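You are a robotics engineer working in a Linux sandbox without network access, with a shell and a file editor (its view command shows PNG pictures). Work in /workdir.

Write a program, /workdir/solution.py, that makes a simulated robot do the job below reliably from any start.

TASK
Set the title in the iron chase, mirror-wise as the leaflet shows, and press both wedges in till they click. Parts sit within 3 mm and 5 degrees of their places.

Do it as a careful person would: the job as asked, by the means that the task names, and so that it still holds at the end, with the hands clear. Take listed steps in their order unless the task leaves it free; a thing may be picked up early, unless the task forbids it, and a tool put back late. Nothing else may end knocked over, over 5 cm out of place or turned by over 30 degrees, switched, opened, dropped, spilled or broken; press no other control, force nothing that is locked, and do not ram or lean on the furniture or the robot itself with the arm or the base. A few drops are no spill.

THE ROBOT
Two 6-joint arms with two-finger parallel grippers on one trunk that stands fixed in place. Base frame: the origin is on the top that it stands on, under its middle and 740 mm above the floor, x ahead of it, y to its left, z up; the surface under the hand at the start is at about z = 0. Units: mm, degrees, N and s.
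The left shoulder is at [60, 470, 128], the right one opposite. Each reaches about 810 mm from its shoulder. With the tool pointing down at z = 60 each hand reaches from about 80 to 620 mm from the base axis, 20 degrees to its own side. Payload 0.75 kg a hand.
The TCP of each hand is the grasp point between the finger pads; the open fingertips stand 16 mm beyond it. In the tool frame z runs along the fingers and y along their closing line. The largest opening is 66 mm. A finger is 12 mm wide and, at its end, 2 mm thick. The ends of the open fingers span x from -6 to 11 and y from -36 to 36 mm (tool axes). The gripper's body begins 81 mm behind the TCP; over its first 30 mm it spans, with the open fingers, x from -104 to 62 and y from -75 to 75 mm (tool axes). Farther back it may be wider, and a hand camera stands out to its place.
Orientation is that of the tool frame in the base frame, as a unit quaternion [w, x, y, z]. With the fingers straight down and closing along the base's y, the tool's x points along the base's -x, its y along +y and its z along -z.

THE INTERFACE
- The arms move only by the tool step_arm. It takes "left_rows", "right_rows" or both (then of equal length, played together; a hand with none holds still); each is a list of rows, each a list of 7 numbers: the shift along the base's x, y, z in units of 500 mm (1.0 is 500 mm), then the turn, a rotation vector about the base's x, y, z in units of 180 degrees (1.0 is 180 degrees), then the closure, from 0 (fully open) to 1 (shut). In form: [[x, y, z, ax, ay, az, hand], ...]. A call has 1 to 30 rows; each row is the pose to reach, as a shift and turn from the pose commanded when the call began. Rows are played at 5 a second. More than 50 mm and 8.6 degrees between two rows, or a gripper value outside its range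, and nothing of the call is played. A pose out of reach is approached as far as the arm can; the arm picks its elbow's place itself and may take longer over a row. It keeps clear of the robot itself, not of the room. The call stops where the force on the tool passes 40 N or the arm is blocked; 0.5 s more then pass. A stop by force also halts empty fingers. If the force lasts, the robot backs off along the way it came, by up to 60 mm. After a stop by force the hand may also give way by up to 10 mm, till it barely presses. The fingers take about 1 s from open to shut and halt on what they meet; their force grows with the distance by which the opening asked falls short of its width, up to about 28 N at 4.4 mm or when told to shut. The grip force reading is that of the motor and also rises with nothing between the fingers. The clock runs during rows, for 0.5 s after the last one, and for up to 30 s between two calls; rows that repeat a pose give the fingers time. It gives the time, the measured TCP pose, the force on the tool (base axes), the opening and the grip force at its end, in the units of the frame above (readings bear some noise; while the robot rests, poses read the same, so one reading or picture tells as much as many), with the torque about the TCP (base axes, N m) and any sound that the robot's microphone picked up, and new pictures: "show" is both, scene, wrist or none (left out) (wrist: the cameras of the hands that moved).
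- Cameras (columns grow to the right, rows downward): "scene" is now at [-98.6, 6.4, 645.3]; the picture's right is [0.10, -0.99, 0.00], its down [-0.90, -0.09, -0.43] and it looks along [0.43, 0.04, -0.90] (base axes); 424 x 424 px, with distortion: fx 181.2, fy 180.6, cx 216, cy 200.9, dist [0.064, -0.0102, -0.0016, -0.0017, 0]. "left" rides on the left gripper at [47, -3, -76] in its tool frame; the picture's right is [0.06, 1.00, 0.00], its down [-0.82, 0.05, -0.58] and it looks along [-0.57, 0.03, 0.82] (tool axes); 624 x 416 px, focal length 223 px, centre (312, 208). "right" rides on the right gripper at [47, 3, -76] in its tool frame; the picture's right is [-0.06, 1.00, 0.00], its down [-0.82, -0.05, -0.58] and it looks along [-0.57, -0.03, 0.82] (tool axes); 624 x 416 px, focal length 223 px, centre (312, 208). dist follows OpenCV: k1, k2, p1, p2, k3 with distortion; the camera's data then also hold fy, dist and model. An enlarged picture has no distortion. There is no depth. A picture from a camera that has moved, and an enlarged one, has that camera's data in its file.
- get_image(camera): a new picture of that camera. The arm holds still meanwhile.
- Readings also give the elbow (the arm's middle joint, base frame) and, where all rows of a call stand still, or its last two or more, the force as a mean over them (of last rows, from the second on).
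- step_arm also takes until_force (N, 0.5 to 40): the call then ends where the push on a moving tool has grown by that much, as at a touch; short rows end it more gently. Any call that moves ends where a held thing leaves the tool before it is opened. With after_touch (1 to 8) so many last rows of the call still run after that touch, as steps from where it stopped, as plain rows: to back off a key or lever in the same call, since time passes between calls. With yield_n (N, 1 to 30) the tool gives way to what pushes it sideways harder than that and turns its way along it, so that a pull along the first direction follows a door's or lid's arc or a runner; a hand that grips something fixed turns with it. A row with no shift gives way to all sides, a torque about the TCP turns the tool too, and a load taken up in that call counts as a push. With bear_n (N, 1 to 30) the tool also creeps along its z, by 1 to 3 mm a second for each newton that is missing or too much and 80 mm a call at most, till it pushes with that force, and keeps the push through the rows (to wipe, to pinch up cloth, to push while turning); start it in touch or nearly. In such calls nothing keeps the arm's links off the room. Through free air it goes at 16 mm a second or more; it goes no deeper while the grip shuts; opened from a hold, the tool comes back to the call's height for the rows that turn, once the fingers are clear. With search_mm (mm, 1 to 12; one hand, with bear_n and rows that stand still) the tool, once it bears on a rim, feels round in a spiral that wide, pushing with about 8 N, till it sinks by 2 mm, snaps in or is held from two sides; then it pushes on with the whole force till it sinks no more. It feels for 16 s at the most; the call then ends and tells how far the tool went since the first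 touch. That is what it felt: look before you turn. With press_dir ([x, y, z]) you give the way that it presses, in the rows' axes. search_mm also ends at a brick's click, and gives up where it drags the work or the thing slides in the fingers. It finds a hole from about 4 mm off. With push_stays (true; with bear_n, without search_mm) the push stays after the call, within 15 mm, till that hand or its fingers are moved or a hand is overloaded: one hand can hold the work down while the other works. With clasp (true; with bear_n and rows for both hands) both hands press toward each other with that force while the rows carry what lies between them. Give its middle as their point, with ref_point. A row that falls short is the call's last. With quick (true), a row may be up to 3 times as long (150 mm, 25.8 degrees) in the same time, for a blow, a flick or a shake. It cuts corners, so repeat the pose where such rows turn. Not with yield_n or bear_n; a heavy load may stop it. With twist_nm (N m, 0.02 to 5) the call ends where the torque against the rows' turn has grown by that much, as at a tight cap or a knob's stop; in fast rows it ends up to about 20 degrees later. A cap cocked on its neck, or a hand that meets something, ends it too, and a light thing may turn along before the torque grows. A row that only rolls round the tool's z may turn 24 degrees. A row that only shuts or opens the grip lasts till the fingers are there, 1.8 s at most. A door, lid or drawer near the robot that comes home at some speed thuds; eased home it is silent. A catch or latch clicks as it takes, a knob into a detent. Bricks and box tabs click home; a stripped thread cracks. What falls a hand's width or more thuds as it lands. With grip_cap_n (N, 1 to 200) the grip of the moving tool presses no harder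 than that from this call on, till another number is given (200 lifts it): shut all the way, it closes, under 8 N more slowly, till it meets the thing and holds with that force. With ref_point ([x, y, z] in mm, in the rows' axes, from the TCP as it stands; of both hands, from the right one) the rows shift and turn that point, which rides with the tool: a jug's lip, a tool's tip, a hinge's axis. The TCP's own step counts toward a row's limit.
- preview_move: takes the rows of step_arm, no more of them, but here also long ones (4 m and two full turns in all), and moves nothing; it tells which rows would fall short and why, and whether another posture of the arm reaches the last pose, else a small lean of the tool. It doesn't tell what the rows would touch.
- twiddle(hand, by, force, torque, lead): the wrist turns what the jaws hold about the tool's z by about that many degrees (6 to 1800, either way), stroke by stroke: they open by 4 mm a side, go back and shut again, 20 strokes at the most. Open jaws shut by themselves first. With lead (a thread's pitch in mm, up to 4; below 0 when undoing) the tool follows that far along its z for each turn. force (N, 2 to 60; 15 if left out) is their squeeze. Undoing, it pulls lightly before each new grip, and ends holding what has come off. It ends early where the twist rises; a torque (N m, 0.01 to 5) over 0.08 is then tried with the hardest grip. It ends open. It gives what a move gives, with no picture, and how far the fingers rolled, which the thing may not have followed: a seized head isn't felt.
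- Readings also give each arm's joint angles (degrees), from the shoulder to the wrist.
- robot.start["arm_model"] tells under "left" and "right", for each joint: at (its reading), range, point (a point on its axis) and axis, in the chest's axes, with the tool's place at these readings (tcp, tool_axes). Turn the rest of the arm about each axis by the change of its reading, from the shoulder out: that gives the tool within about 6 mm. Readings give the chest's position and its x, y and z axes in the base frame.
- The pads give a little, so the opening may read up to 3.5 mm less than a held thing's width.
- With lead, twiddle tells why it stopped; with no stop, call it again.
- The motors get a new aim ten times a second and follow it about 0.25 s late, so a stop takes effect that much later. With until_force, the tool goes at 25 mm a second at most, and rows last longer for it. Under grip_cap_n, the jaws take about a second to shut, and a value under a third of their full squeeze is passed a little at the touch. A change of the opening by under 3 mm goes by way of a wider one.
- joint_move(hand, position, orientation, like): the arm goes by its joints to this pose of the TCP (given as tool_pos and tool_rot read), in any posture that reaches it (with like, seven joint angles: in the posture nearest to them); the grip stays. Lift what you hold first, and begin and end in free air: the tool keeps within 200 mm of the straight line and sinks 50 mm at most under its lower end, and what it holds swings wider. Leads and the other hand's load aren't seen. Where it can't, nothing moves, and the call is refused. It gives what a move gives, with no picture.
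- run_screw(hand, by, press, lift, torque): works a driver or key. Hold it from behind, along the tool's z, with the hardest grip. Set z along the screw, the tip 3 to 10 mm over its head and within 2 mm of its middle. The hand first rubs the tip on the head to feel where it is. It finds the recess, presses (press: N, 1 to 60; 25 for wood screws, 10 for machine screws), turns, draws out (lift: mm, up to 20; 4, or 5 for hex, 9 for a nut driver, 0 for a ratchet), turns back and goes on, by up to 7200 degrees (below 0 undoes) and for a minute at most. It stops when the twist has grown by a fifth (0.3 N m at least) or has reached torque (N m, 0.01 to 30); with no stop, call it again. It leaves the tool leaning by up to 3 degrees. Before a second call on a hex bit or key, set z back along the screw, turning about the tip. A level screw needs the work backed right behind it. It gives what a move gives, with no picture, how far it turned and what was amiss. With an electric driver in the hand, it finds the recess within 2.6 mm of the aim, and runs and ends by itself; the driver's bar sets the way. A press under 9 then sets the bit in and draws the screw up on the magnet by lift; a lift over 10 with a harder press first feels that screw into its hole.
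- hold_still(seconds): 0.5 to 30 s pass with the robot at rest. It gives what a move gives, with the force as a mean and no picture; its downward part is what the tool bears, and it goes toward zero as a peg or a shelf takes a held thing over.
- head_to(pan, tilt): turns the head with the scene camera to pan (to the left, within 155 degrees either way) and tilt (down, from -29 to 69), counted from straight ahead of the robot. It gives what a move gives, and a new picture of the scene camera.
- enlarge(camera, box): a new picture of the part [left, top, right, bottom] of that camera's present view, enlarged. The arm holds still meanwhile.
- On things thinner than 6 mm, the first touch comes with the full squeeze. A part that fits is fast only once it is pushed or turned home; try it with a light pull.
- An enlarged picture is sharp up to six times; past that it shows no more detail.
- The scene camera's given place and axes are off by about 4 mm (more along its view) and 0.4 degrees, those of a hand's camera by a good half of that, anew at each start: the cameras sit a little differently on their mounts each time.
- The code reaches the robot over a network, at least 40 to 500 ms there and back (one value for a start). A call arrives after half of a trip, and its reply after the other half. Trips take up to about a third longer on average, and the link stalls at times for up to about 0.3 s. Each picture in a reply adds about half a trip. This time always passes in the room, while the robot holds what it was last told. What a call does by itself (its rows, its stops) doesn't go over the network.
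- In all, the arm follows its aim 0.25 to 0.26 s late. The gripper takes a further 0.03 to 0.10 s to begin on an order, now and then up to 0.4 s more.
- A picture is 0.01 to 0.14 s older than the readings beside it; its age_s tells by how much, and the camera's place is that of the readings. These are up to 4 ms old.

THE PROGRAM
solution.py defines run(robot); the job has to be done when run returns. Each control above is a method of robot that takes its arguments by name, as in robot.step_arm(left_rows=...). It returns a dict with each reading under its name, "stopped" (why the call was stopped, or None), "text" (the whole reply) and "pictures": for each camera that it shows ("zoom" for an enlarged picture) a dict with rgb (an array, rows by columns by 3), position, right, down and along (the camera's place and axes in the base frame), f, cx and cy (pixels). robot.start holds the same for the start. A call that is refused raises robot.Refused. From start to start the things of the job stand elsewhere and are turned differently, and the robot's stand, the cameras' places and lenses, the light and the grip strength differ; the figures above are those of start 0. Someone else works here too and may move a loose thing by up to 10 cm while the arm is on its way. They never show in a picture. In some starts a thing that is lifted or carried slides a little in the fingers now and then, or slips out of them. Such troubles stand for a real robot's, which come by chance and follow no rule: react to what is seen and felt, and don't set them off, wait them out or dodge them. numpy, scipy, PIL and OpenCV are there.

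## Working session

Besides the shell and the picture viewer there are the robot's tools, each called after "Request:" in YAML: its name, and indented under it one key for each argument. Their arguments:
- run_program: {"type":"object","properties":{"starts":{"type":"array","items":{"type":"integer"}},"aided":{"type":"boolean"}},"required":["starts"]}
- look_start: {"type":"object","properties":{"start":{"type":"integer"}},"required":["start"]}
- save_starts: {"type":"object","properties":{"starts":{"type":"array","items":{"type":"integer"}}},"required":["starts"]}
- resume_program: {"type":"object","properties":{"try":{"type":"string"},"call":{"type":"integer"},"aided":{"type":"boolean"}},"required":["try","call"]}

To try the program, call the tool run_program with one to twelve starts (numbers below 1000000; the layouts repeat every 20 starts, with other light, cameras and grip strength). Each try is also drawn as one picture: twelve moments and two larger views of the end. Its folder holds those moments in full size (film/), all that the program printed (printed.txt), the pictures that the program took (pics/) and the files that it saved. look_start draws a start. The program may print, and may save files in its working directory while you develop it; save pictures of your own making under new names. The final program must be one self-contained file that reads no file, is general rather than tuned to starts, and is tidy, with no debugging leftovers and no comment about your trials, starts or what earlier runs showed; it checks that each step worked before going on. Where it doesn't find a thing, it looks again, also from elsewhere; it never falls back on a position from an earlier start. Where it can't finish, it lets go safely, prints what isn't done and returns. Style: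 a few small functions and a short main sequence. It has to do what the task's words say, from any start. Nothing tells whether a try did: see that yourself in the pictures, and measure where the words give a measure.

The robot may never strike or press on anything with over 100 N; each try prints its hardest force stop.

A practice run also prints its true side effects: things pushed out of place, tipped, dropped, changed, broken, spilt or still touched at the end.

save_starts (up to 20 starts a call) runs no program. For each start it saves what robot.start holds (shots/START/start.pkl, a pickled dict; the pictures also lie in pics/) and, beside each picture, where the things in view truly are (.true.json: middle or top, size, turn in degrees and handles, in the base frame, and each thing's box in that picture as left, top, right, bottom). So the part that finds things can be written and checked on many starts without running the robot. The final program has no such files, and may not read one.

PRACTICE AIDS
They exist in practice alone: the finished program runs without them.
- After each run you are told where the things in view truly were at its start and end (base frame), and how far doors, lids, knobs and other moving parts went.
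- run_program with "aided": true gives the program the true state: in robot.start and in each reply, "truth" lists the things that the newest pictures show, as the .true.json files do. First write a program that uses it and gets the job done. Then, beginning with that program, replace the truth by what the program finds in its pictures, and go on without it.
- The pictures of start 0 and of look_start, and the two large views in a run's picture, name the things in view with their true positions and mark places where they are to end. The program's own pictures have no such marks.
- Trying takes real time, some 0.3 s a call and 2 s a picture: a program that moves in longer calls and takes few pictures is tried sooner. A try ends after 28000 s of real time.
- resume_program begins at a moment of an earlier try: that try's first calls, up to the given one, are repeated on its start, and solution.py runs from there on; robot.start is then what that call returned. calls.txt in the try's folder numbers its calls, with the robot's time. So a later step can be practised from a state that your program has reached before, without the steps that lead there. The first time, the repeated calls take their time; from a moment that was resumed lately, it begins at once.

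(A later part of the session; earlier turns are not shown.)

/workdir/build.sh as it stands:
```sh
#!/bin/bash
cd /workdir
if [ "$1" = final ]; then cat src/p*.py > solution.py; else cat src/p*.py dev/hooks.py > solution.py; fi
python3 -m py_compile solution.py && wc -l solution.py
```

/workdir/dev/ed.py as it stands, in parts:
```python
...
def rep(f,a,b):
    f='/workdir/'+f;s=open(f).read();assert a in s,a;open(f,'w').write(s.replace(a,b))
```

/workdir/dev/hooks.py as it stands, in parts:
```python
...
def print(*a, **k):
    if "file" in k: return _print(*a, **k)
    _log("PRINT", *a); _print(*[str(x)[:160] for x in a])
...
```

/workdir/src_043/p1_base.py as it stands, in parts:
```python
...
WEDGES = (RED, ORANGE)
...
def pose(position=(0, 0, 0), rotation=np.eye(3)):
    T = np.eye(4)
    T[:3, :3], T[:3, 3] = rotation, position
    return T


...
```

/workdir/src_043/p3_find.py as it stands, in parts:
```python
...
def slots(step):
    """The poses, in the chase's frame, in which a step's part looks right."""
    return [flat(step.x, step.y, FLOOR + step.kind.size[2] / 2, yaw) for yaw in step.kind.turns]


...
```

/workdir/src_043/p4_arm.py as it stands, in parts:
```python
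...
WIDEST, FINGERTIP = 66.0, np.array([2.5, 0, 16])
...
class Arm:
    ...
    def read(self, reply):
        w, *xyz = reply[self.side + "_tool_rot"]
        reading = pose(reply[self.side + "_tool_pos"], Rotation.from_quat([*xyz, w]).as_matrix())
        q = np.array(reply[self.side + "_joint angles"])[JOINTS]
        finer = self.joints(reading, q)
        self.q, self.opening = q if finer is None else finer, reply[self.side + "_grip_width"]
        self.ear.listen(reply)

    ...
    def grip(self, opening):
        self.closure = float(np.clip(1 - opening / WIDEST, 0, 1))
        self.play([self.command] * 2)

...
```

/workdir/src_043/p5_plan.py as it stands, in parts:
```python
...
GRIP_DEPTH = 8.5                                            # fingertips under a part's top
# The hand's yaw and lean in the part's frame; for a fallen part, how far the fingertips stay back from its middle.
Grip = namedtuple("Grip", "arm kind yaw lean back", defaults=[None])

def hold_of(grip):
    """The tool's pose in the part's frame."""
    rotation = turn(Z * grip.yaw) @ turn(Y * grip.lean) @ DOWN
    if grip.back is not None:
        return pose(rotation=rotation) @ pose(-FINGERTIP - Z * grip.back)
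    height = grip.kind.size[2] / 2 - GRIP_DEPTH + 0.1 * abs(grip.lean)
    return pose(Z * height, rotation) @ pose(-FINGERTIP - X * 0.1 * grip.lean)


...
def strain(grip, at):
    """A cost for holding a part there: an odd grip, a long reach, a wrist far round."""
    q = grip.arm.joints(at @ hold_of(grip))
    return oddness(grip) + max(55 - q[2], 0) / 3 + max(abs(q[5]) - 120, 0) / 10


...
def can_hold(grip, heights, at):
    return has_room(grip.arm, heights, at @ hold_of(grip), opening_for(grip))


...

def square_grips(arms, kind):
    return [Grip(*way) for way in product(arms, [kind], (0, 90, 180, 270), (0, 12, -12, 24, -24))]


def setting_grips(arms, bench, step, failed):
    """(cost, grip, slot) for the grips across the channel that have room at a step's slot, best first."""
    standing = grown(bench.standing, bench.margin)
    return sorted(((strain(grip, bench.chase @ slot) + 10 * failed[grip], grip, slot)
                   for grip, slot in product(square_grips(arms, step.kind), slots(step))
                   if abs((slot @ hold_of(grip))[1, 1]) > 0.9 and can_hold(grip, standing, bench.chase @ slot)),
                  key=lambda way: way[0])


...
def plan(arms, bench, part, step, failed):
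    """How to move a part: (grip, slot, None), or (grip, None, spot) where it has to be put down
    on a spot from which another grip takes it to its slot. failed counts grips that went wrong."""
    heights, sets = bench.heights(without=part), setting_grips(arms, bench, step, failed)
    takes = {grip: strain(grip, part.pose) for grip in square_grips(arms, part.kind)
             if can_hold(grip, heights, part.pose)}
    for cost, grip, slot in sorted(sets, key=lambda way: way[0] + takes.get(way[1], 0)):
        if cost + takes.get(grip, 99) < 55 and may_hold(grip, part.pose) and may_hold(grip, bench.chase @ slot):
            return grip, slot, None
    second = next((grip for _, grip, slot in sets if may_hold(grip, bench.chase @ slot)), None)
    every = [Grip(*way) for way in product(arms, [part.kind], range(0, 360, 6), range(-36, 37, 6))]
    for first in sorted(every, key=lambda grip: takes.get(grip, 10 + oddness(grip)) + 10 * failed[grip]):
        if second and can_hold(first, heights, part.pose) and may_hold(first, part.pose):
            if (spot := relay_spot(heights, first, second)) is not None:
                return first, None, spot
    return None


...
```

View /workdir/pics/m.png

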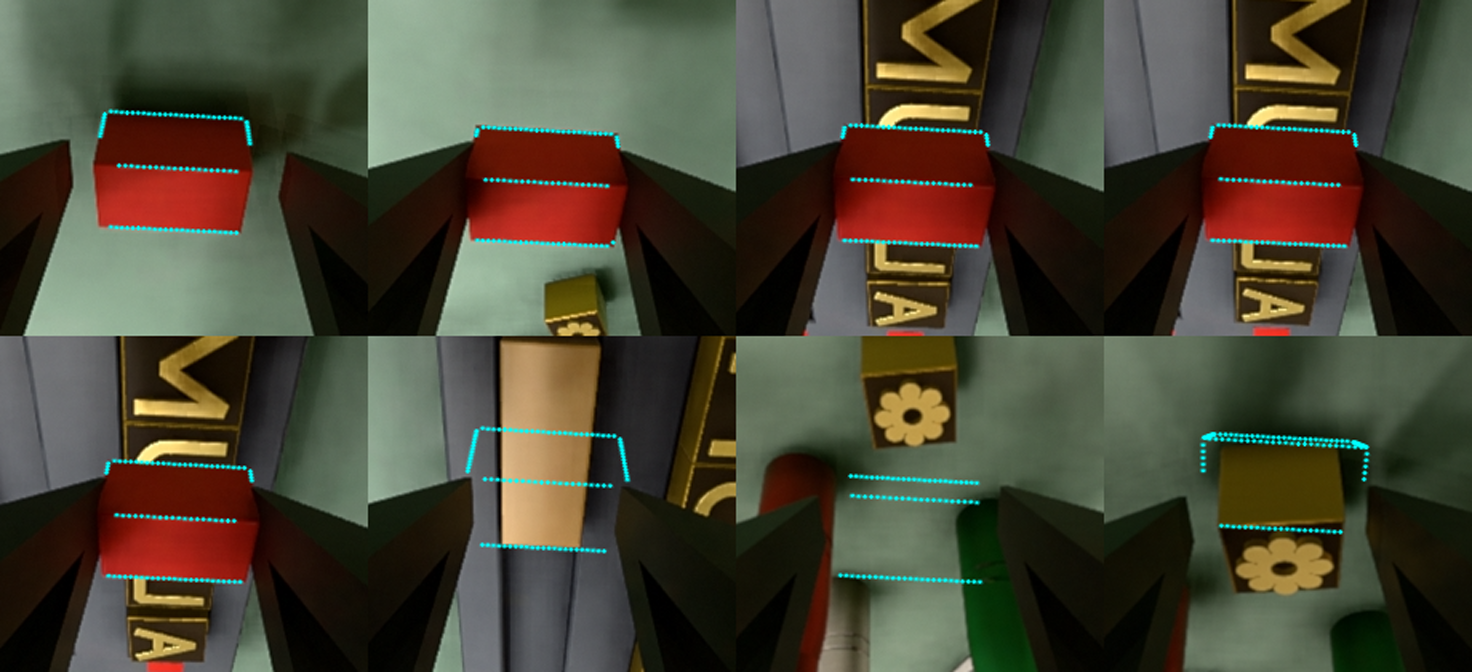

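```bash
cd /workdir && python3 - <<'E'
import glob,re,numpy as np,collections
rows=collections.defaultdict(list)
for f in sorted(glob.glob('runs/0*_start*/log.txt')):
    if int(f[5:8])<27: continue
    kind=None
    for l in open(f):
        m=re.search(r"CHOOSE.*\('([\w ]+)', '(\w+)', (-?\d+), (-?\d+)",l)
        if m: kind,lean=m[1],int(m[4])
        m=re.search(r"PICK.*'held', array\(\[([^\]]*)\]",l)
        if m and kind: rows[kind].append([lean]+[float(x) for x in m[1].split(',')]); kind=None
for k,v in rows.items():
    v=np.array(v); print(k,len(v),'x mean %.1f sd %.1f'%(v[:,1].mean(),v[:,1].std()),np.percentile(v[:,1],[0,2,10,90,98,100]).round(1),'z mean %.1f sd %.1f'%(v[:,3].mean(),v[:,3].std()),dict(collections.Counter(v[:,0].astype(int).tolist()).most_common(5)))
E
```

```text
letter M 70 x mean 0.1 sd 0.8 [-2.  -1.3 -0.9  1.1  2.   2.4] z mean 0.0 sd 1.4 {0: 64, -12: 3, 12: 3}
letter U 76 x mean 0.0 sd 0.9 [-1.9 -1.6 -1.2  1.1  1.9  2.2] z mean -0.4 sd 1.5 {0: 59, 24: 7, 12: 5, 36: 2, 30: 2}
letter B 66 x mean -0.1 sd 0.7 [-1.8 -1.4 -1.1  0.8  1.5  2. ] z mean -0.6 sd 1.8 {0: 46, 12: 8, -12: 7, 24: 4, 6: 1}
letter L 63 x mean -0.1 sd 1.0 [-3.9 -2.  -1.1  1.   2.1  2.1] z mean -0.1 sd 1.9 {0: 50, 12: 9, -24: 2, 18: 2}
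letter A 68 x mean 0.0 sd 0.9 [-1.7 -1.5 -1.1  1.3  1.6  1.8] z mean -0.3 sd 1.4 {0: 52, -12: 9, 12: 5, 24: 1, 6: 1}
red wedge 72 x mean -0.5 sd 1.0 [-3.1 -2.5 -1.9  0.8  1.2  1.3] z mean 0.1 sd 1.3 {0: 58, -12: 11, 12: 2, -24: 1}
spacer 125 x mean -0.2 sd 0.9 [-3.  -1.9 -1.2  0.8  1.4  2.5] z mean -0.2 sd 1.4 {0: 105, 12: 10, -12: 4, 24: 3, -24: 2}
rosette 71 x mean -0.1 sd 0.8 [-1.9 -1.7 -1.2  0.9  1.5  1.9] z mean -0.4 sd 1.4 {0: 54, -24: 4, -30: 4, -12: 4, 12: 4}
orange wedge 73 x mean -0.2 sd 1.0 [-2.4 -1.9 -1.3  0.9  1.6  3.3] z mean -0.2 sd 1.3 {0: 55, -12: 6, 12: 4, -24: 3, 30: 3}
```

```bash
cd /workdir && cat dev/ed.py && python3 - <<'E'
exec(open('dev/ed.py').read())
f='src/p5_plan.py'
rep(f,'''# The hand's yaw and lean in the part's frame; for a fallen part, how far the fingertips stay back from its middle.
Grip = namedtuple("Grip", "arm kind yaw lean back", defaults=[None])''',
'''# The hand's yaw and lean in the part's frame; for a fallen part, how far the fingertips stay back from its middle;
# how far they stand off the middle along the part's x.
Grip = namedtuple("Grip", "arm kind yaw lean back aside", defaults=[None, 0])''')
rep(f,'''    return pose(Z * height, rotation) @ pose(-FINGERTIP - X * 0.1 * grip.lean)''',
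'''    return pose((grip.aside, 0, height), rotation) @ pose(-FINGERTIP - X * 0.1 * grip.lean)''')
rep(f,'''def square_grips(arms, kind):
    return [Grip(*way) for way in product(arms, [kind], (0, 90, 180, 270), (0, 12, -12, 24, -24))]
''','''def square_grips(arms, kind, slot=None):
    """A wedge is hardly longer than a finger is wide: for a slot, it is gripped away from its neighbour."""
    aside = 2 * round(slot[0, 0]) if slot is not None and kind in WEDGES else 0
    return [Grip(*way, aside=aside) for way in product(arms, [kind], (0, 90, 180, 270), (0, 12, -12, 24, -24))]
''')
rep(f,'''                   for grip, slot in product(square_grips(arms, step.kind), slots(step))
''','''                   for slot in slots(step) for grip in square_grips(arms, step.kind, slot)
''')
rep(f,'''    takes = {grip: strain(grip, part.pose) for grip in square_grips(arms, part.kind)
             if can_hold(grip, heights, part.pose)}''','''    takes = {grip: strain(grip, part.pose) for grip in {*square_grips(arms, part.kind), *(way[1] for way in sets)}
             if can_hold(grip, heights, part.pose)}''')
E
diff src_043/p5_plan.py src/p5_plan.py; cat dev/p3.py
```

```text
def sub(f,a,b,new):
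    f='/workdir/'+f;s=open(f).read();i=s.index(a);j=s.index(b,i+1) if b else len(s);open(f,'w').write(s[:i]+new+s[j:])
def rep(f,a,b):
    f='/workdir/'+f;s=open(f).read();assert a in s,a;open(f,'w').write(s.replace(a,b))
131,132c131,133
< # The hand's yaw and lean in the part's frame; for a fallen part, how far the fingertips stay back from its middle.
< Grip = namedtuple("Grip", "arm kind yaw lean back", defaults=[None])
---
> # The hand's yaw and lean in the part's frame; for a fallen part, how far the fingertips stay back from its middle;
> # how far they stand off the middle along the part's x.
> Grip = namedtuple("Grip", "arm kind yaw lean back aside", defaults=[None, 0])
141c142
<     return pose(Z * height, rotation) @ pose(-FINGERTIP - X * 0.1 * grip.lean)
---
>     return pose((grip.aside, 0, height), rotation) @ pose(-FINGERTIP - X * 0.1 * grip.lean)
209,210c210,213
< def square_grips(arms, kind):
<     return [Grip(*way) for way in product(arms, [kind], (0, 90, 180, 270), (0, 12, -12, 24, -24))]
---
> def square_grips(arms, kind, slot=None):
>     """A wedge is hardly longer than a finger is wide: for a slot, it is gripped away from its neighbour."""
>     aside = 2 * round(slot[0, 0]) if slot is not None and kind in WEDGES else 0
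>     return [Grip(*way, aside=aside) for way in product(arms, [kind], (0, 90, 180, 270), (0, 12, -12, 24, -24))]
217c220
<                    for grip, slot in product(square_grips(arms, step.kind), slots(step))
---
>                    for slot in slots(step) for grip in square_grips(arms, step.kind, slot)
235c238
<     takes = {grip: strain(grip, part.pose) for grip in square_grips(arms, part.kind)
---
>     takes = {grip: strain(grip, part.pose) for grip in {*square_grips(arms, part.kind), *(way[1] for way in sets)}
"""offline plan, with travel, for every part of saved surveys (no robot body check)"""
from lib import *
from multiprocessing import Pool
class R:
    start=None
    def preview_move(**k): return dict(text='ok')
fs={}
for f in sorted(glob.glob('runs/02[34579]_*/survey0.pkl')+glob.glob('runs/030*/survey0.pkl')): fs[int(re.search(r'start(\d+)',f)[1])%20]=f
def _f(self,path,touching=False):
    if self.objection(path): raise Trouble('objection')
    q=self.q
    for T in path: q=self.joints(T,q)
    self.q=q;self.command=self.tool
Arm.follow=_f;Arm.anchor=lambda self:setattr(self,'command',self.tool)
def one(s):
    f=fs[s];R.start=pickle.load(open(f'shots/{s}/start.pkl','rb'));arms=[Arm(R,x,Ear()) for x in('left','right')];b=Bench(bench_view(FakeRobot(f)));o=[];t0=time.time()
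    for a in arms: a.q=a.joints(park_pose(a))
    for st in STEPS:
        t=st.kind.name.split()[-1][:3]+':'
        try:
            while st not in b.set:
                part,g,sl,sp=choose(arms,b,st,Counter());a=g.arm
                t+='%s%d%s%s%s'%(a.side[0],g.yaw,'L%d'%g.lean if g.lean else '','M%d'%b.margin if b.margin<8 else '','' if sp is None else '*')
                make_way(arms,b,a)
                a.opening=opening_for(g);h=hold_of(g);travel(a,b,shifted(part.pose@h,Z*HOVER));b.loose=[p for p in b.loose if p is not part]
                a.load=Part(part.kind,inv(h));a.opening=width_of(g)
                if sp is None:
                    travel(a,b,chase_lookout(a,b,sl,h))
                    a.go(b.chase@sl@h);a.go(shifted(a.tool,Z*35));b.set[st]=Part(st.kind,sl)
                else: travel(a,b,lookout(a,b,sp@h,-40*(sp@h)[:3,0]*(1,1,0)));a.go(shifted(sp,Z*30)@h);b.loose.append(Part(st.kind,sp))
                a.load=None
        except Trouble as e:
            t+=' FAIL(%s)'%e
            for a in arms: a.q=a.joints(park_pose(a));a.load=None
        o.append(t)
    return ' '.join([str(s),*o,'%.0fs'%(time.time()-t0)])
if __name__=='__main__':
    for r in Pool(2).imap(one,[int(a) for a in sys.argv[1:]] or sorted(fs)): print(r,flush=True)
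```

```bash
cd /workdir && export OMP_NUM_THREADS=1 OPENBLAS_NUM_THREADS=1; timeout 560 python3 dev/p3.py 2>&1 | cut -c1-200; ./build.sh
```

```text
0 M:r0 U:l0 B:r282L6*l0 L:l0 A:l180 wed:l0 spa:l180 ros:l0 spa:r0 wed:l180L-24 21s
1 M:r0 U:l180L12 B:r270L12*l0 L:l0 A:l0 wed:r0 spa:r0 ros:r0 spa:l180 wed:l180L12 21s
2 M:r180 U:l180 B:l0L-12 L:l0 A:l180L-12 wed:r180 spa:l180L12 ros:r0 spa:r180 wed:l180 20s
3 M:r0 U:l180 B:r180 L:l0L12 A:l180 wed:r0L-12 spa:l180 ros:r0L12 spa:r180 wed:l180 22s
4 M:r0 U:l180 B:r0 L:l180 A:l180 wed:r0 spa:r0 ros:r0 spa:l180 wed:l180 21s
5 M:r0*l0 U:l0 B:r180 L:l0 A:l0L-12 wed:r180 spa:l180 ros:r90 spa:r0 wed:r0 18s
6 M:l0 U:l180 B:r90*l0 L:r0 A:l180 wed:r180 spa:l180 ros:r90 spa:r0 wed:r0 24s
7 M:r0*l0 U:l180 B:l0 L:l0 A:l0 wed:l180L12 spa:l180 ros:l270 spa:l180 wed:l180 22s
8 M:l180 U:l180 B:l180 L:l180L12 A:l0*l180 wed:l180 spa:l180 ros:r0L-12 spa:l180 wed:l180 21s
9 M:r168L12M2*l180 U:l0 B:r0 L:l180 A:l180 wed:r0 spa:l90L-36*l180 ros:r0 spa:l180 wed:l270L30*l180 36s
10 M:l0 U:l0 B:l0 L:l180L12 A:r0 wed:r0 spa:r180L12 ros:r0 spa:l180L24 wed:l180 20s
11 M:l180 U:l0 B:l0L12 L:l0 A:l180L12 wed:l180 spa:l0 ros:r0*l0 spa:l0 wed:l180 25s
12 M:l0 U:l0L24*l0 B:r180 L:l0 A:l90*r180 wed:r180 spa:l180 ros:r90 spa:l180 wed:l0L-12 38s
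13 M:r0 U:l90*r0 B:l0 L:r0 A:l180 wed:l180 spa:l180L-24 ros:r0 spa:r0 wed:l0L-12 30s
14 M:r180L-12 U:l0 B:r180 L:l0 A:l0L-12 wed:r0 spa:l0 ros:r180L-24 spa:r180 wed:l180 25s
15 M:r90*l0 U:l0 B:l180L12 L:l0 A:l180 wed:l180L-12 spa:l0 ros:r270L-24 spa:l180 wed:l0 28s
16 M:r0 U:l90L30*r0 B:l0L-12 L:l180 A:l180 wed:r0 spa:l180 ros:r0 spa:r0 wed:l180 27s
17 M:r180 U:r180 B:r180 L:l0L-24 A:l0L-12 wed:r0 spa:l0 ros:r90 spa:r0 wed:r0 21s
18 M:r180 U:l180 B:r0 L:l192L18*l0 A:l180L24 wed:l0 spa:r0 ros:r0 spa:l180 wed:l180 27s
19 M:l0 U:l270L24*l0 B:l0L24 L:l180 A:l0 wed:r0 spa:l0 ros:r0L-30*l0 spa:l0 wed:l180 25s
1585 solution.py
```

Request:
run_program:
  starts: [420,421,422,423,424,425,426,427,429,435]
  aided: true

```text
start 420: the program ran to its end; ended at 738 s after 508 calls; force stops 0; side effects: none; picture: runs/048_start420/film.png
truly, at the start (base frame, mm): iron chase middle [301.0, 1.0, 9.0], turned -178.0 degrees; letter m type middle [206.0, -116.0, 12.0], turned 74.0 degrees; letter u type middle [103.0, 127.0, 12.0], turned -96.0 degrees; letter b type middle [405.0, -217.0, 12.0], turned -53.0 degrees; letter l type middle [172.0, 89.0, 12.0], turned -72.0 degrees; letter a type middle [311.0, 399.0, 12.0], turned -150.0 degrees; rosette type middle [148.0, 17.0, 12.0], turned -90.0 degrees; wooden spacer middle [321.0, 187.0, 10.0], turned -51.0 degrees; wooden spacer middle [284.0, -178.0, 10.0], turned -70.0 degrees; red wedge middle [291.0, 125.0, 11.0], turned 5.0 degrees; orange wedge middle [464.0, 316.0, 11.0], turned 173.0 degrees; title leaflet middle [476.0, 41.0, 147.0], turned -90.0 degrees; red handle middle [305.0, -275.0, 45.0], turned -90.0 degrees; green handle middle [375.0, -275.0, 45.0], turned -90.0 degrees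; blue handle middle [235.0, -275.0, 45.0], turned -90.0 degrees; white handle middle [335.0, -340.0, 45.0], turned -90.0 degrees
truly, at the end (base frame, mm): iron chase middle [301.0, 1.0, 9.0], turned -178.0 degrees; letter m type middle [359.0, -21.0, 20.0], turned -178.0 degrees; letter u type middle [332.0, -23.0, 20.0], turned -178.0 degrees; letter b type middle [308.0, -24.0, 20.0], turned -178.0 degrees; letter l type middle [286.0, -24.0, 20.0], turned -178.0 degrees; letter a type middle [261.0, -25.0, 20.0], turned -178.0 degrees; rosette type middle [309.0, 29.0, 20.0], turned 92.0 degrees; wooden spacer middle [272.0, 27.0, 18.0], turned 2.0 degrees; wooden spacer middle [346.0, 31.0, 18.0], turned 2.0 degrees; red wedge middle [238.0, -26.0, 19.0], turned -178.0 degrees; orange wedge middle [236.0, 26.0, 19.0], turned -179.0 degrees; yellow handle middle [235.0, -340.0, 45.0], turned -90.0 degrees; white handle middle [335.0, -340.0, 45.0], turned -90.0 degrees; iron tool stand middle [310.0, -520.0, 17.0], turned -90.0 degrees; ferrule middle [225.0, -465.0, 7.0], turned -90.0 degrees; ferrule middle [225.0, -410.0, 7.0], turned -90.0 degrees
The title is set, and both wedges have clicked.
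VERDICT ok, worst 1.8 mm

start 421: the program ran to its end; ended at 520 s after 500 calls; force stops 0; side effects: none; picture: runs/048_start421/film.png
truly, at the start (base frame, mm): iron chase middle [218.0, -41.0, 9.0], turned 1.0 degrees; letter m type middle [397.0, -263.0, 12.0], turned 84.0 degrees; letter u type middle [114.0, 239.0, 12.0], turned 91.0 degrees; letter b type middle [414.0, -208.0, 12.0], turned -17.0 degrees; letter l type middle [290.0, 320.0, 12.0], turned -150.0 degrees; letter a type middle [131.0, 151.0, 12.0], turned -157.0 degrees; rosette type middle [259.0, -180.0, 12.0], turned -176.0 degrees; wooden spacer middle [317.0, 72.0, 10.0], turned 86.0 degrees; wooden spacer middle [55.0, -231.0, 10.0], turned -82.0 degrees; red wedge middle [325.0, -166.0, 11.0], turned -162.0 degrees; orange wedge middle [250.0, 177.0, 11.0], turned 132.0 degrees; title leaflet middle [445.0, 70.0, 147.0], turned -91.0 degrees; green handle middle [375.0, -325.0, 45.0], turned -90.0 degrees; red handle middle [305.0, -325.0, 45.0], turned -90.0 degrees; blue handle middle [235.0, -325.0, 45.0], turned -90.0 degrees; white handle middle [335.0, -390.0, 45.0], turned -90.0 degrees
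truly, at the end (base frame, mm): iron chase middle [218.0, -41.0, 9.0], turned 1.0 degrees; letter m type middle [160.0, -18.0, 20.0], turned 1.0 degrees; letter u type middle [187.0, -18.0, 20.0], turned 1.0 degrees; letter b type middle [212.0, -18.0, 20.0], turned 1.0 degrees; letter l type middle [234.0, -18.0, 20.0], turned 1.0 degrees; letter a type middle [259.0, -17.0, 20.0], turned 1.0 degrees; rosette type middle [209.0, -69.0, 20.0], turned -179.0 degrees; wooden spacer middle [246.0, -69.0, 18.0], turned 1.0 degrees; wooden spacer middle [172.0, -70.0, 18.0], turned -179.0 degrees; red wedge middle [281.0, -17.0, 19.0], turned 0.0 degrees; orange wedge middle [282.0, -69.0, 19.0], turned 1.0 degrees; yellow handle middle [235.0, -390.0, 45.0], turned -90.0 degrees; white handle middle [335.0, -390.0, 45.0], turned -90.0 degrees; red handle middle [305.0, -325.0, 45.0], turned -90.0 degrees; blue handle middle [235.0, -325.0, 45.0], turned -90.0 degrees; ferrule middle [225.0, -460.0, 7.0], turned -90.0 degrees
The title is set, and both wedges have clicked.
VERDICT ok, worst 1.9 mm

start 422: the program ran to its end; ended at 595 s after 471 calls; force stops 0; side effects: none; picture: runs/048_start422/film.png
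truly, at the start (base frame, mm): iron chase middle [232.0, 26.0, 9.0], turned -145.0 degrees; letter m type middle [151.0, -213.0, 12.0], turned -4.0 degrees; letter u type middle [218.0, 200.0, 12.0], turned 114.0 degrees; letter b type middle [380.0, 132.0, 12.0], turned -20.0 degrees; letter l type middle [286.0, 169.0, 12.0], turned 37.0 degrees; letter a type middle [380.0, -8.0, 12.0], turned 104.0 degrees; rosette type middle [300.0, -202.0, 12.0], turned -41.0 degrees; wooden spacer middle [247.0, 337.0, 10.0], turned -44.0 degrees; wooden spacer middle [278.0, -131.0, 10.0], turned -51.0 degrees; red wedge middle [337.0, -102.0, 11.0], turned -59.0 degrees; orange wedge middle [308.0, 269.0, 11.0], turned 102.0 degrees; title leaflet middle [482.0, 0.0, 147.0], turned -90.0 degrees; red handle middle [305.0, -325.0, 45.0], turned -90.0 degrees; blue handle middle [235.0, -325.0, 45.0], turned -90.0 degrees; green handle middle [375.0, -325.0, 45.0], turned -90.0 degrees; yellow handle middle [235.0, -390.0, 45.0], turned -90.0 degrees
truly, at the end (base frame, mm): iron chase middle [232.0, 26.0, 9.0], turned -145.0 degrees; letter m type middle [292.0, 39.0, 20.0], turned -145.0 degrees; letter u type middle [271.0, 24.0, 20.0], turned -145.0 degrees; letter b type middle [251.0, 10.0, 20.0], turned -145.0 degrees; letter l type middle [233.0, -2.0, 20.0], turned -145.0 degrees; letter a type middle [212.0, -16.0, 20.0], turned -145.0 degrees; rosette type middle [223.0, 55.0, 20.0], turned -145.0 degrees; wooden spacer middle [254.0, 76.0, 18.0], turned 35.0 degrees; wooden spacer middle [193.0, 33.0, 18.0], turned 35.0 degrees; red wedge middle [194.0, -30.0, 19.0], turned 35.0 degrees; orange wedge middle [164.0, 13.0, 19.0], turned -145.0 degrees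; yellow handle middle [235.0, -390.0, 45.0], turned -90.0 degrees; white handle middle [335.0, -390.0, 45.0], turned -90.0 degrees; red handle middle [305.0, -325.0, 45.0], turned -90.0 degrees; blue handle middle [235.0, -325.0, 45.0], turned -90.0 degrees; ferrule middle [225.0, -460.0, 7.0], turned -90.0 degrees
Looking again: the letter M is not where it was
The title is set, and both wedges have clicked.
VERDICT ok, worst 2.2 mm

start 423: the program ran to its end; ended at 493 s after 497 calls; force stops 0; side effects: none; picture: runs/048_start423/film.png
truly, at the start (base frame, mm): iron chase middle [311.0, 13.0, 9.0], turned 96.0 degrees; letter m type middle [132.0, -142.0, 12.0], turned 107.0 degrees; letter u type middle [266.0, 266.0, 12.0], turned 156.0 degrees; letter b type middle [130.0, -278.0, 12.0], turned -94.0 degrees; letter l type middle [46.0, 209.0, 12.0], turned -103.0 degrees; letter a type middle [174.0, -38.0, 12.0], turned -105.0 degrees; rosette type middle [375.0, -278.0, 12.0], turned 61.0 degrees; wooden spacer middle [246.0, 202.0, 10.0], turned -134.0 degrees; wooden spacer middle [212.0, -144.0, 10.0], turned -43.0 degrees; red wedge middle [78.0, -213.0, 11.0], turned 147.0 degrees; orange wedge middle [223.0, 98.0, 11.0], turned -179.0 degrees; title leaflet middle [488.0, 26.0, 147.0], turned -90.0 degrees; green handle middle [375.0, -325.0, 45.0], turned -90.0 degrees; red handle middle [305.0, -325.0, 45.0], turned -90.0 degrees; blue handle middle [235.0, -325.0, 45.0], turned -90.0 degrees; white handle middle [335.0, -390.0, 45.0], turned -90.0 degrees
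truly, at the end (base frame, mm): iron chase middle [311.0, 13.0, 9.0], turned 96.0 degrees; letter m type middle [293.0, -47.0, 20.0], turned 96.0 degrees; letter u type middle [290.0, -20.0, 20.0], turned 96.0 degrees; letter b type middle [287.0, 4.0, 20.0], turned 97.0 degrees; letter l type middle [286.0, 26.0, 20.0], turned 97.0 degrees; letter a type middle [283.0, 50.0, 20.0], turned 97.0 degrees; rosette type middle [340.0, 8.0, 20.0], turned -84.0 degrees; wooden spacer middle [344.0, -29.0, 18.0], turned 96.0 degrees; wooden spacer middle [336.0, 44.0, 18.0], turned -84.0 degrees; red wedge middle [280.0, 73.0, 19.0], turned 96.0 degrees; orange wedge middle [332.0, 79.0, 19.0], turned -84.0 degrees; yellow handle middle [235.0, -390.0, 45.0], turned -90.0 degrees; white handle middle [335.0, -390.0, 45.0], turned -90.0 degrees; red handle middle [305.0, -325.0, 45.0], turned -90.0 degrees; blue handle middle [235.0, -325.0, 45.0], turned -90.0 degrees; ferrule middle [225.0, -460.0, 7.0], turned -90.0 degrees
The title is set, and both wedges have clicked.
VERDICT ok, worst 1.9 mm

start 424: the program ran to its end; ended at 688 s after 491 calls; force stops 0; side effects: none; picture: runs/048_start424/film.png
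truly, at the start (base frame, mm): iron chase middle [190.0, -28.0, 9.0], turned 129.0 degrees; letter m type middle [34.0, -178.0, 12.0], turned 163.0 degrees; letter u type middle [215.0, 139.0, 12.0], turned 109.0 degrees; letter b type middle [337.0, -150.0, 12.0], turned -42.0 degrees; letter l type middle [301.0, 205.0, 12.0], turned -120.0 degrees; letter a type middle [151.0, 196.0, 12.0], turned -136.0 degrees; rosette type middle [300.0, -264.0, 12.0], turned -27.0 degrees; wooden spacer middle [351.0, 10.0, 10.0], turned 39.0 degrees; wooden spacer middle [133.0, -232.0, 10.0], turned -165.0 degrees; red wedge middle [350.0, -68.0, 11.0], turned -48.0 degrees; orange wedge middle [357.0, 121.0, 11.0], turned 51.0 degrees; title leaflet middle [476.0, 5.0, 147.0], turned -90.0 degrees; green handle middle [375.0, -325.0, 45.0], turned -90.0 degrees; red handle middle [305.0, -325.0, 45.0], turned -90.0 degrees; blue handle middle [235.0, -325.0, 45.0], turned -90.0 degrees; white handle middle [335.0, -390.0, 45.0], turned -90.0 degrees
truly, at the end (base frame, mm): iron chase middle [190.0, -28.0, 9.0], turned 129.0 degrees; letter m type middle [208.0, -88.0, 20.0], turned 129.0 degrees; letter u type middle [191.0, -67.0, 20.0], turned 129.0 degrees; letter b type middle [175.0, -48.0, 20.0], turned 129.0 degrees; letter l type middle [161.0, -31.0, 20.0], turned 129.0 degrees; letter a type middle [146.0, -13.0, 20.0], turned 129.0 degrees; rosette type middle [218.0, -17.0, 20.0], turned 39.0 degrees; wooden spacer middle [194.0, 11.0, 18.0], turned 129.0 degrees; wooden spacer middle [241.0, -46.0, 18.0], turned -51.0 degrees; red wedge middle [132.0, 6.0, 19.0], turned -51.0 degrees; orange wedge middle [172.0, 39.0, 19.0], turned 129.0 degrees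; yellow handle middle [235.0, -390.0, 45.0], turned -90.0 degrees; white handle middle [335.0, -390.0, 45.0], turned -90.0 degrees; ferrule middle [225.0, -460.0, 7.0], turned -90.0 degrees; blue handle middle [235.0, -325.0, 45.0], turned -90.0 degrees; red handle middle [305.0, -325.0, 45.0], turned -90.0 degrees
Looking again: the letter L is not where it was
The title is set, and both wedges have clicked.
VERDICT ok, worst 2.4 mm

start 425: the program ran to its end; ended at 647 s after 497 calls; force stops 0; side effects: none; picture: runs/048_start425/film.png
truly, at the start (base frame, mm): iron chase middle [308.0, -10.0, 9.0], turned -90.0 degrees; letter m type middle [288.0, -251.0, 12.0], turned -78.0 degrees; letter u type middle [349.0, 189.0, 12.0], turned 176.0 degrees; letter b type middle [185.0, -241.0, 12.0], turned -99.0 degrees; letter l type middle [335.0, 341.0, 12.0], turned 15.0 degrees; letter a type middle [260.0, 142.0, 12.0], turned -71.0 degrees; rosette type middle [280.0, -173.0, 12.0], turned -24.0 degrees; wooden spacer middle [251.0, 302.0, 10.0], turned -17.0 degrees; wooden spacer middle [130.0, -96.0, 10.0], turned -51.0 degrees; red wedge middle [351.0, -158.0, 11.0], turned -43.0 degrees; orange wedge middle [219.0, -27.0, 11.0], turned -60.0 degrees; title leaflet middle [482.0, 0.0, 147.0], turned -90.0 degrees; red handle middle [305.0, -325.0, 45.0], turned -90.0 degrees; green handle middle [375.0, -325.0, 45.0], turned -90.0 degrees; blue handle middle [235.0, -325.0, 45.0], turned -90.0 degrees; white handle middle [335.0, -390.0, 45.0], turned -90.0 degrees
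truly, at the end (base frame, mm): iron chase middle [308.0, -10.0, 9.0], turned -90.0 degrees; letter m type middle [332.0, 48.0, 20.0], turned -90.0 degrees; letter u type middle [332.0, 21.0, 20.0], turned -90.0 degrees; letter b type middle [332.0, -3.0, 20.0], turned -90.0 degrees; letter l type middle [332.0, -25.0, 20.0], turned -90.0 degrees; letter a type middle [332.0, -51.0, 20.0], turned -90.0 degrees; rosette type middle [280.0, -1.0, 20.0], turned -90.0 degrees; wooden spacer middle [281.0, -38.0, 18.0], turned -90.0 degrees; wooden spacer middle [280.0, 36.0, 18.0], turned -90.0 degrees; red wedge middle [332.0, -73.0, 19.0], turned 90.0 degrees; orange wedge middle [280.0, -73.0, 19.0], turned -90.0 degrees; yellow handle middle [235.0, -390.0, 45.0], turned -90.0 degrees; white handle middle [335.0, -390.0, 45.0], turned -90.0 degrees; red handle middle [305.0, -325.0, 45.0], turned -90.0 degrees; blue handle middle [235.0, -325.0, 45.0], turned -90.0 degrees; ferrule middle [225.0, -460.0, 7.0], turned -90.0 degrees
The title is set, and both wedges have clicked.
VERDICT ok, worst 2.4 mm

start 426: the program ran to its end; ended at 508 s after 499 calls; force stops 0; side effects: none; picture: runs/048_start426/film.png
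truly, at the start (base frame, mm): iron chase middle [295.0, 0.0, 9.0], turned -90.0 degrees; letter m type middle [167.0, 14.0, 12.0], turned -156.0 degrees; letter u type middle [471.0, 328.0, 12.0], turned -33.0 degrees; letter b type middle [334.0, -269.0, 12.0], turned -121.0 degrees; letter l type middle [379.0, -73.0, 12.0], turned -164.0 degrees; letter a type middle [344.0, 136.0, 12.0], turned -86.0 degrees; rosette type middle [278.0, -160.0, 12.0], turned 145.0 degrees; wooden spacer middle [230.0, 179.0, 10.0], turned 82.0 degrees; wooden spacer middle [55.0, -218.0, 10.0], turned -45.0 degrees; red wedge middle [130.0, 90.0, 11.0], turned -12.0 degrees; orange wedge middle [62.0, 81.0, 11.0], turned -41.0 degrees; title leaflet middle [482.0, 0.0, 147.0], turned -90.0 degrees; green handle middle [375.0, -325.0, 45.0], turned -90.0 degrees; red handle middle [305.0, -325.0, 45.0], turned -90.0 degrees; blue handle middle [235.0, -325.0, 45.0], turned -90.0 degrees; white handle middle [335.0, -390.0, 45.0], turned -90.0 degrees
truly, at the end (base frame, mm): iron chase middle [295.0, 0.0, 9.0], turned -90.0 degrees; letter m type middle [319.0, 57.0, 20.0], turned -90.0 degrees; letter u type middle [319.0, 30.0, 20.0], turned -90.0 degrees; letter b type middle [319.0, 6.0, 20.0], turned -91.0 degrees; letter l type middle [319.0, -16.0, 20.0], turned -90.0 degrees; letter a type middle [319.0, -41.0, 20.0], turned -90.0 degrees; rosette type middle [267.0, 9.0, 20.0], turned 90.0 degrees; wooden spacer middle [267.0, 46.0, 18.0], turned 90.0 degrees; wooden spacer middle [267.0, -28.0, 18.0], turned -90.0 degrees; red wedge middle [319.0, -64.0, 19.0], turned 91.0 degrees; orange wedge middle [267.0, -64.0, 19.0], turned -90.0 degrees; yellow handle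 middle [235.0, -390.0, 45.0], turned -90.0 degrees; white handle middle [335.0, -390.0, 45.0], turned -90.0 degrees; blue handle middle [235.0, -325.0, 45.0], turned -90.0 degrees; red handle middle [305.0, -325.0, 45.0], turned -90.0 degrees; ferrule middle [225.0, -460.0, 7.0], turned -90.0 degrees
Looking again: the letter A is not where it was
The title is set, and both wedges have clicked.
VERDICT ok, worst 1.4 mm

start 427: the program ran to its end; ended at 686 s after 615 calls; force stops 0; side effects: none; picture: runs/048_start427/film.png
truly, at the start (base frame, mm): iron chase middle [288.0, 99.0, 9.0], turned -93.0 degrees; letter m type middle [321.0, -125.0, 12.0], turned -18.0 degrees; letter u type middle [322.0, 324.0, 12.0], turned 169.0 degrees; letter b type middle [176.0, 180.0, 12.0], turned -27.0 degrees; letter l type middle [313.0, 392.0, 12.0], turned -62.0 degrees; letter a type middle [330.0, -30.0, 12.0], turned -24.0 degrees; rosette type middle [161.0, -35.0, 12.0], turned -6.0 degrees; wooden spacer middle [239.0, 277.0, 10.0], turned 119.0 degrees; wooden spacer middle [58.0, -89.0, 10.0], turned -59.0 degrees; red wedge middle [389.0, 98.0, 11.0], turned -121.0 degrees; orange wedge middle [307.0, 247.0, 11.0], turned -21.0 degrees; tool leaflet middle [482.0, -470.0, 147.0], turned -90.0 degrees; iron tool stand middle [310.0, -470.0, 17.0], turned -90.0 degrees; white handle middle [335.0, -290.0, 45.0], turned -90.0 degrees; star head middle [343.0, -670.0, 34.0], turned -90.0 degrees; ferrule middle [225.0, -470.0, 7.0], turned -90.0 degrees
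truly, at the end (base frame, mm): iron chase middle [288.0, 99.0, 9.0], turned -93.0 degrees; letter m type middle [315.0, 155.0, 20.0], turned -93.0 degrees; letter u type middle [314.0, 128.0, 20.0], turned -93.0 degrees; letter b type middle [312.0, 104.0, 20.0], turned -93.0 degrees; letter l type middle [311.0, 82.0, 20.0], turned -93.0 degrees; letter a type middle [310.0, 57.0, 20.0], turned -93.0 degrees; rosette type middle [261.0, 109.0, 20.0], turned -93.0 degrees; wooden spacer middle [263.0, 146.0, 18.0], turned -93.0 degrees; wooden spacer middle [259.0, 71.0, 18.0], turned 87.0 degrees; red wedge middle [309.0, 34.0, 19.0], turned -93.0 degrees; orange wedge middle [257.0, 37.0, 19.0], turned -92.0 degrees; iron tool stand middle [310.0, -470.0, 17.0], turned -90.0 degrees; tool leaflet middle [482.0, -470.0, 147.0], turned -90.0 degrees; ferrule middle [225.0, -415.0, 7.0], turned -90.0 degrees; ferrule middle [225.0, -470.0, 7.0], turned -90.0 degrees; ferrule middle [225.0, -360.0, 7.0], turned -90.0 degrees
Looking again: the spacer is not where it was
Looking again: the chase is not where it was
The title is set, and both wedges have clicked.
VERDICT ok, worst 1.6 mm

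start 429: the program ran to its end; ended at 706 s after 566 calls; force stops 0; side effects: none; picture: runs/048_start429/film.png
truly, at the start (base frame, mm): iron chase middle [263.0, 34.0, 9.0], turned 161.0 degrees; letter m type middle [449.0, -307.0, 12.0], turned -68.0 degrees; letter u type middle [380.0, 173.0, 12.0], turned 174.0 degrees; letter b type middle [319.0, -121.0, 12.0], turned 22.0 degrees; letter l type middle [160.0, 197.0, 12.0], turned 15.0 degrees; letter a type middle [381.0, 248.0, 12.0], turned -171.0 degrees; rosette type middle [364.0, -183.0, 12.0], turned 57.0 degrees; wooden spacer middle [288.0, 227.0, 10.0], turned 108.0 degrees; wooden spacer middle [76.0, -14.0, 10.0], turned -85.0 degrees; red wedge middle [223.0, -91.0, 11.0], turned 48.0 degrees; orange wedge middle [131.0, 321.0, 11.0], turned -137.0 degrees; title leaflet middle [482.0, -29.0, 147.0], turned -90.0 degrees; green handle middle [375.0, -325.0, 45.0], turned -90.0 degrees; red handle middle [305.0, -325.0, 45.0], turned -90.0 degrees; blue handle middle [235.0, -325.0, 45.0], turned -90.0 degrees; white handle middle [335.0, -390.0, 45.0], turned -90.0 degrees
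truly, at the end (base frame, mm): iron chase middle [263.0, 34.0, 9.0], turned 161.0 degrees; letter m type middle [310.0, -7.0, 20.0], turned 161.0 degrees; letter u type middle [284.0, 2.0, 20.0], turned 161.0 degrees; letter b type middle [261.0, 10.0, 20.0], turned 161.0 degrees; letter l type middle [240.0, 17.0, 20.0], turned 161.0 degrees; letter a type middle [217.0, 25.0, 20.0], turned 161.0 degrees; rosette type middle [281.0, 58.0, 20.0], turned 161.0 degrees; wooden spacer middle [316.0, 46.0, 18.0], turned 161.0 degrees; wooden spacer middle [246.0, 70.0, 18.0], turned -19.0 degrees; red wedge middle [195.0, 33.0, 19.0], turned 161.0 degrees; orange wedge middle [212.0, 82.0, 19.0], turned -19.0 degrees; yellow handle middle [235.0, -390.0, 45.0], turned -90.0 degrees; white handle middle [335.0, -390.0, 45.0], turned -90.0 degrees; blue handle middle [235.0, -325.0, 45.0], turned -90.0 degrees; red handle middle [305.0, -325.0, 45.0], turned -90.0 degrees; ferrule middle [225.0, -460.0, 7.0], turned -90.0 degrees
The title is set, and both wedges have clicked.
VERDICT ok, worst 1.6 mm

start 435: the program ran to its end; ended at 580 s after 470 calls; force stops 0; side effects: none; picture: runs/048_start435/film.png
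truly, at the start (base frame, mm): iron chase middle [295.0, 126.0, 9.0], turned -93.0 degrees; letter m type middle [166.0, -230.0, 12.0], turned 77.0 degrees; letter u type middle [333.0, -19.0, 12.0], turned -132.0 degrees; letter b type middle [115.0, 236.0, 12.0], turned 95.0 degrees; letter l type middle [128.0, 102.0, 12.0], turned -135.0 degrees; letter a type middle [276.0, 288.0, 12.0], turned 164.0 degrees; rosette type middle [325.0, -173.0, 12.0], turned -156.0 degrees; wooden spacer middle [338.0, 438.0, 10.0], turned -136.0 degrees; wooden spacer middle [179.0, -8.0, 10.0], turned -21.0 degrees; red wedge middle [299.0, -70.0, 11.0], turned -87.0 degrees; orange wedge middle [382.0, 54.0, 11.0], turned -25.0 degrees; title leaflet middle [482.0, 100.0, 147.0], turned -90.0 degrees; red handle middle [305.0, -225.0, 45.0], turned -90.0 degrees; green handle middle [375.0, -225.0, 45.0], turned -90.0 degrees; blue handle middle [235.0, -225.0, 45.0], turned -90.0 degrees; white handle middle [335.0, -290.0, 45.0], turned -90.0 degrees
truly, at the end (base frame, mm): iron chase middle [295.0, 126.0, 9.0], turned -93.0 degrees; letter m type middle [322.0, 181.0, 20.0], turned -93.0 degrees; letter u type middle [320.0, 155.0, 20.0], turned -93.0 degrees; letter b type middle [319.0, 131.0, 20.0], turned -93.0 degrees; letter l type middle [318.0, 109.0, 20.0], turned -93.0 degrees; letter a type middle [316.0, 82.0, 20.0], turned -93.0 degrees; rosette type middle [268.0, 136.0, 20.0], turned -3.0 degrees; wooden spacer middle [269.0, 173.0, 18.0], turned 87.0 degrees; wooden spacer middle [265.0, 99.0, 18.0], turned -93.0 degrees; red wedge middle [315.0, 61.0, 19.0], turned -93.0 degrees; orange wedge middle [263.0, 64.0, 19.0], turned 87.0 degrees;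 iron tool stand middle [310.0, -470.0, 17.0], turned -90.0 degrees; ferrule middle [225.0, -415.0, 7.0], turned -90.0 degrees; ferrule middle [225.0, -470.0, 7.0], turned -90.0 degrees; tool leaflet middle [481.0, -470.0, 147.0], turned -90.0 degrees; ferrule middle [225.0, -360.0, 7.0], turned -90.0 degrees
The title is set, and both wedges have clicked.
VERDICT ok, worst 1.6 mm
```

```bash
cd /workdir && cp -r src src_048; python3 - <<'E'
import glob,re
for f in sorted(glob.glob('runs/048_start*/log.txt')):
    on=False;out=[]
    for l in open(f):
        m=re.search(r"CHOOSE.*\('([\w ]+)', '(\w+)', (-?\d+), (-?\d+)",l)
        if m:
            on='wedge' in m[1]
            if on: out.append('\n   %s %s%s L%s'%(m[1][:3],m[2][0],m[3],m[4]))
        m=re.search(r"'heard': '([^']*)'",l)
        if m: out.append('<%s>'%m[1])
        if not on: continue
        m=re.search(r"PICK.*'held', array\(\[([^\]]*)\]",l)
        if m: out.append('held '+' '.join(m[1].replace(',',' ').split()[:5]))
        m=re.search(r"SEE_CHASE.*est \[([^\]]*)\].*true \[([^\]]*)\]",l)
        if m and float(m[1].split()[2])<40: out.append('| t '+' '.join(m[2].split()))
        if 'CLICKS' in l: out.append('CL '+l.split()[-1])
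        if 'touch' in l and 'w 0.' in l: out.append('press')
    print(f[14:17],*out)
E
```

```text
420 
   red l0 L0 held -0.8 0.1 -1.4 -0. -2.2 | t 71.9 24.5 34. <snap> | t 63.9 24.8 19. CL True 
   ora l180 L-24 held 0.5 -0.1 1.4 -0. 1.8 | t 69.1 -27.4 32. <snap> | t 64.1 -27.3 19. CL True
421 
   red r0 L0 held -1.5 -0. -0.4 -0. -0.1 | t 71.4 22.8 33. <snap> | t 63.4 22.9 19. CL True 
   ora l180 L12 held 0.2 0.1 -1.7 0. -0.7 | t 71.5 -29.3 31. <snap> | t 63.5 -29.1 19. <pop> <snap> press CL True
422 
   red r180 L0 held 0.5 -0.1 -1.7 -0.1 -2.7 | t 69.9 23.1 32. <snap> | t 63.2 24.1 19. CL True 
   ora l180 L0 held -2.2 -0. -2.5 -0. -1.8 | t 69. -28.8 31. <snap> | t 63.2 -28.4 19. CL True
423 
   red r0 L-12 held -0.6 -0.2 -0.3 0. -0.6 | t 70.3 27.8 35. <snap> | t 62.9 24.6 19. CL True 
   ora l180 L0 held -0.9 0.1 -0.3 -0. -0.8 | t 70.5 -27.5 32. <snap> | t 63.4 -27.8 19. CL True
424 
   red r0 L0 held -0. -0.1 1. -0.1 -0.2 | t 70.9 22.4 32. <snap> | t 62.9 23.7 19. CL True 
   ora l180 L0 held -1.2 0.1 0.3 -0. -0.7 | t 69. -27.6 32. <snap> | t 63.4 -28.2 19. CL True
425 
   red r180 L0 held -0.4 -0.2 -1.2 -0. -2.3 | t 69. 24. 32. <snap> | t 63. 24. 19. CL True 
   ora r0 L0 held -0.3 -0. 0.4 -0. 0.5 | t 69. -28. 29. <snap> | t 63. -28. 19. CL True
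426 
   red r180 L0 held 0.5 0.1 0.8 -0.1 0. | t 71. 25. 34. <snap> | t 64. 24. 19. CL True 
   ora r0 L0 held -0.8 -0. 0.7 0. -0.4 | t 70. -28. 32. <snap> | t 64. -28. 19. CL True
427 
   red l180 L12 held -0.7 0.3 0.9 0. -1.3 | t 74. 20.9 33. <snap> | t 63.8 24.4 19. CL True 
   ora l180 L0 held -1.5 0.1 -1. -0. -0.8 | t 73.3 -23.2 32. <snap> | t 64.5 -27.7 19. CL True
429 
   red r0 L0 held -0.7 0. -1.4 -0. -1.6 | t 70.7 19. 33. <snap> | t 63. 22.8 19. CL True 
   ora l270 L24 held -0.4 0.1 2.1 0. 5.1 
   ora l180 L0 held -0.4 0. -0. 0. -1.4 | t 71.1 -28.4 30. <snap> | t 63.8 -28.8 19. CL True
435 
   red l180 L-12 held -1.5 0.1 0.1 0. -0.3 | t 72. 21.8 31. <snap> | t 63.9 23.4 19. CL True 
   ora l0 L0 held -0.2 0.1 1.2 0. -0.4 | t 71.7 -30.3 30. <snap> | t 63.6 -28.7 19. CL True
```

```bash
cd /workdir && grep -v -E "preview|  fit" runs/048_start421/log.txt | grep -A26 "CHOOSE.*orange wedge" | tail -18 | cut -c1-170; grep -c "'pop'" runs/0{38,41,48}_start*/log.txt | grep -v ":0"; for s in runs/038_start*; do grep -B2 -A1 "'pop'" $s/log.txt | cut -c1-150; done | head -30
```

```text
 473.4   move left n 4 to [289.9 -69.8  51.1] miss [ 0.2  0.3  0.2  0.3  0.1 -0. ]  trim [0.46, -0.56] w 20.8
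 473.4 SEE_CHASE call 272 cpu 0.2 est [ 72.3 -28.1  33.9] yaw 0.0 true [ 71.5 -29.3  31. ] yaw -0.0
 475.5   move left n 3 to [281.9 -69.9  51.1] miss [ 0.7  0.5 -4.2  0.2  0.3  0.1] touch trim [0.46, -0.56] w 20.8
 476.7   move left n 1 to [281.9 -69.9  51.1] miss [-0.2  1.9 -4.2  0.7  0.2  0.1]  trim [0.37, -0.59] w 20.8
 477.8   move left n 1 to [281.9 -69.9  51.1] miss [-0.2 -0.5 -2.7 -0.1  0.1 -0. ]  trim [0.33, -0.64] w 20.8
 478.9   move left n 1 to [281.9 -69.9  51.1] miss [ 0.  -0.8  1.3 -0.3  0.   0.1]  trim [0.36, -0.64] w 20.8
 481.1 REPLY step_arm None {'heard': 'snap'}
 481.1   move left n 6 to [281.9 -69.9  30.1] miss [ 1.   0.3  8.7 -0.4 -0.3 -0. ] touch trim [0.36, -0.64] w 20.8
 481.1 SEE_CHASE call 278 cpu 0.2 est [ 64.  -27.9  21.7] yaw -0.1 true [ 63.5 -29.1  19. ] yaw -0.0
 483.5 REPLY step_arm None {'heard': 'pop'}
 485.3   move left n 4 to [281.8 -68.3  74.4] miss [-0.6 -0.2 -3.1  0.2  0.2  0.1]  trim [0.22, -0.58] w 30.2
 488.5   move left n 2 to [281.4 -69.4  57.6] miss [ 0.9 -0.4  2.5 -0.3 -0.2 -0. ]  trim [0.31, -0.61] w 0.1
 489.6   move left n 1 to [281.4 -69.4  57.6] miss [ 0.6 -0.1  0.3  0.2  0.   0.1]  trim [0.2, -0.4] w 0.1
 491.6 REPLY step_arm None {'heard': 'snap'}
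 491.6   move left n 5 to [281.4 -69.4  39.6] miss [ 1.  -0.7  7.6 -0.7 -0.6  0.2] touch trim [0.2, -0.4] w 0.1
 495.2   move left n 13 to [281.4 -69.4  72.6] miss [-0.3 -0.2 -0.7 -0.1 -0.1 -0.2]  trim [0.26, -0.56] w 0.1
 495.2 CLICKS call 285 cpu 0.3 True
 495.2 INSERT call 285 cpu 1.9 ('true [-0.3 -0.9  0. ]', 'err', array([-0.4, -0.2, -0.3,  0.4, -0.6, -0. ]))
runs/038_start303/log.txt:1
runs/041_start313/log.txt:2
runs/041_start314/log.txt:2
runs/041_start316/log.txt:3
runs/041_start317/log.txt:3
runs/041_start319/log.txt:2
runs/041_start323/log.txt:2
runs/048_start421/log.txt:1
 427.7 REPLY step_arm None {'heard': 'snap'}
 427.7   move right n 7 to [287.2  67.8  18.7] miss [ 0.5  0.3 15.6  0.4 -0.2 -0.2] touch trim [0.15, -0.16] w 28.9
 429.0 REPLY step_arm None {'heard': 'pop'}
 429.0   move right n 1 to [287.2  67.8  33.7] miss [ 0.6  0.5  0.7 -0.2  0.1  0.1] touch trim [0.15, -0.16] w 28.9
```

```bash
cd /workdir && ./build.sh final && cp solution.py final_049.py && awk 'length>120' solution.py | wc -l
```

```text
1466 solution.py
0
```

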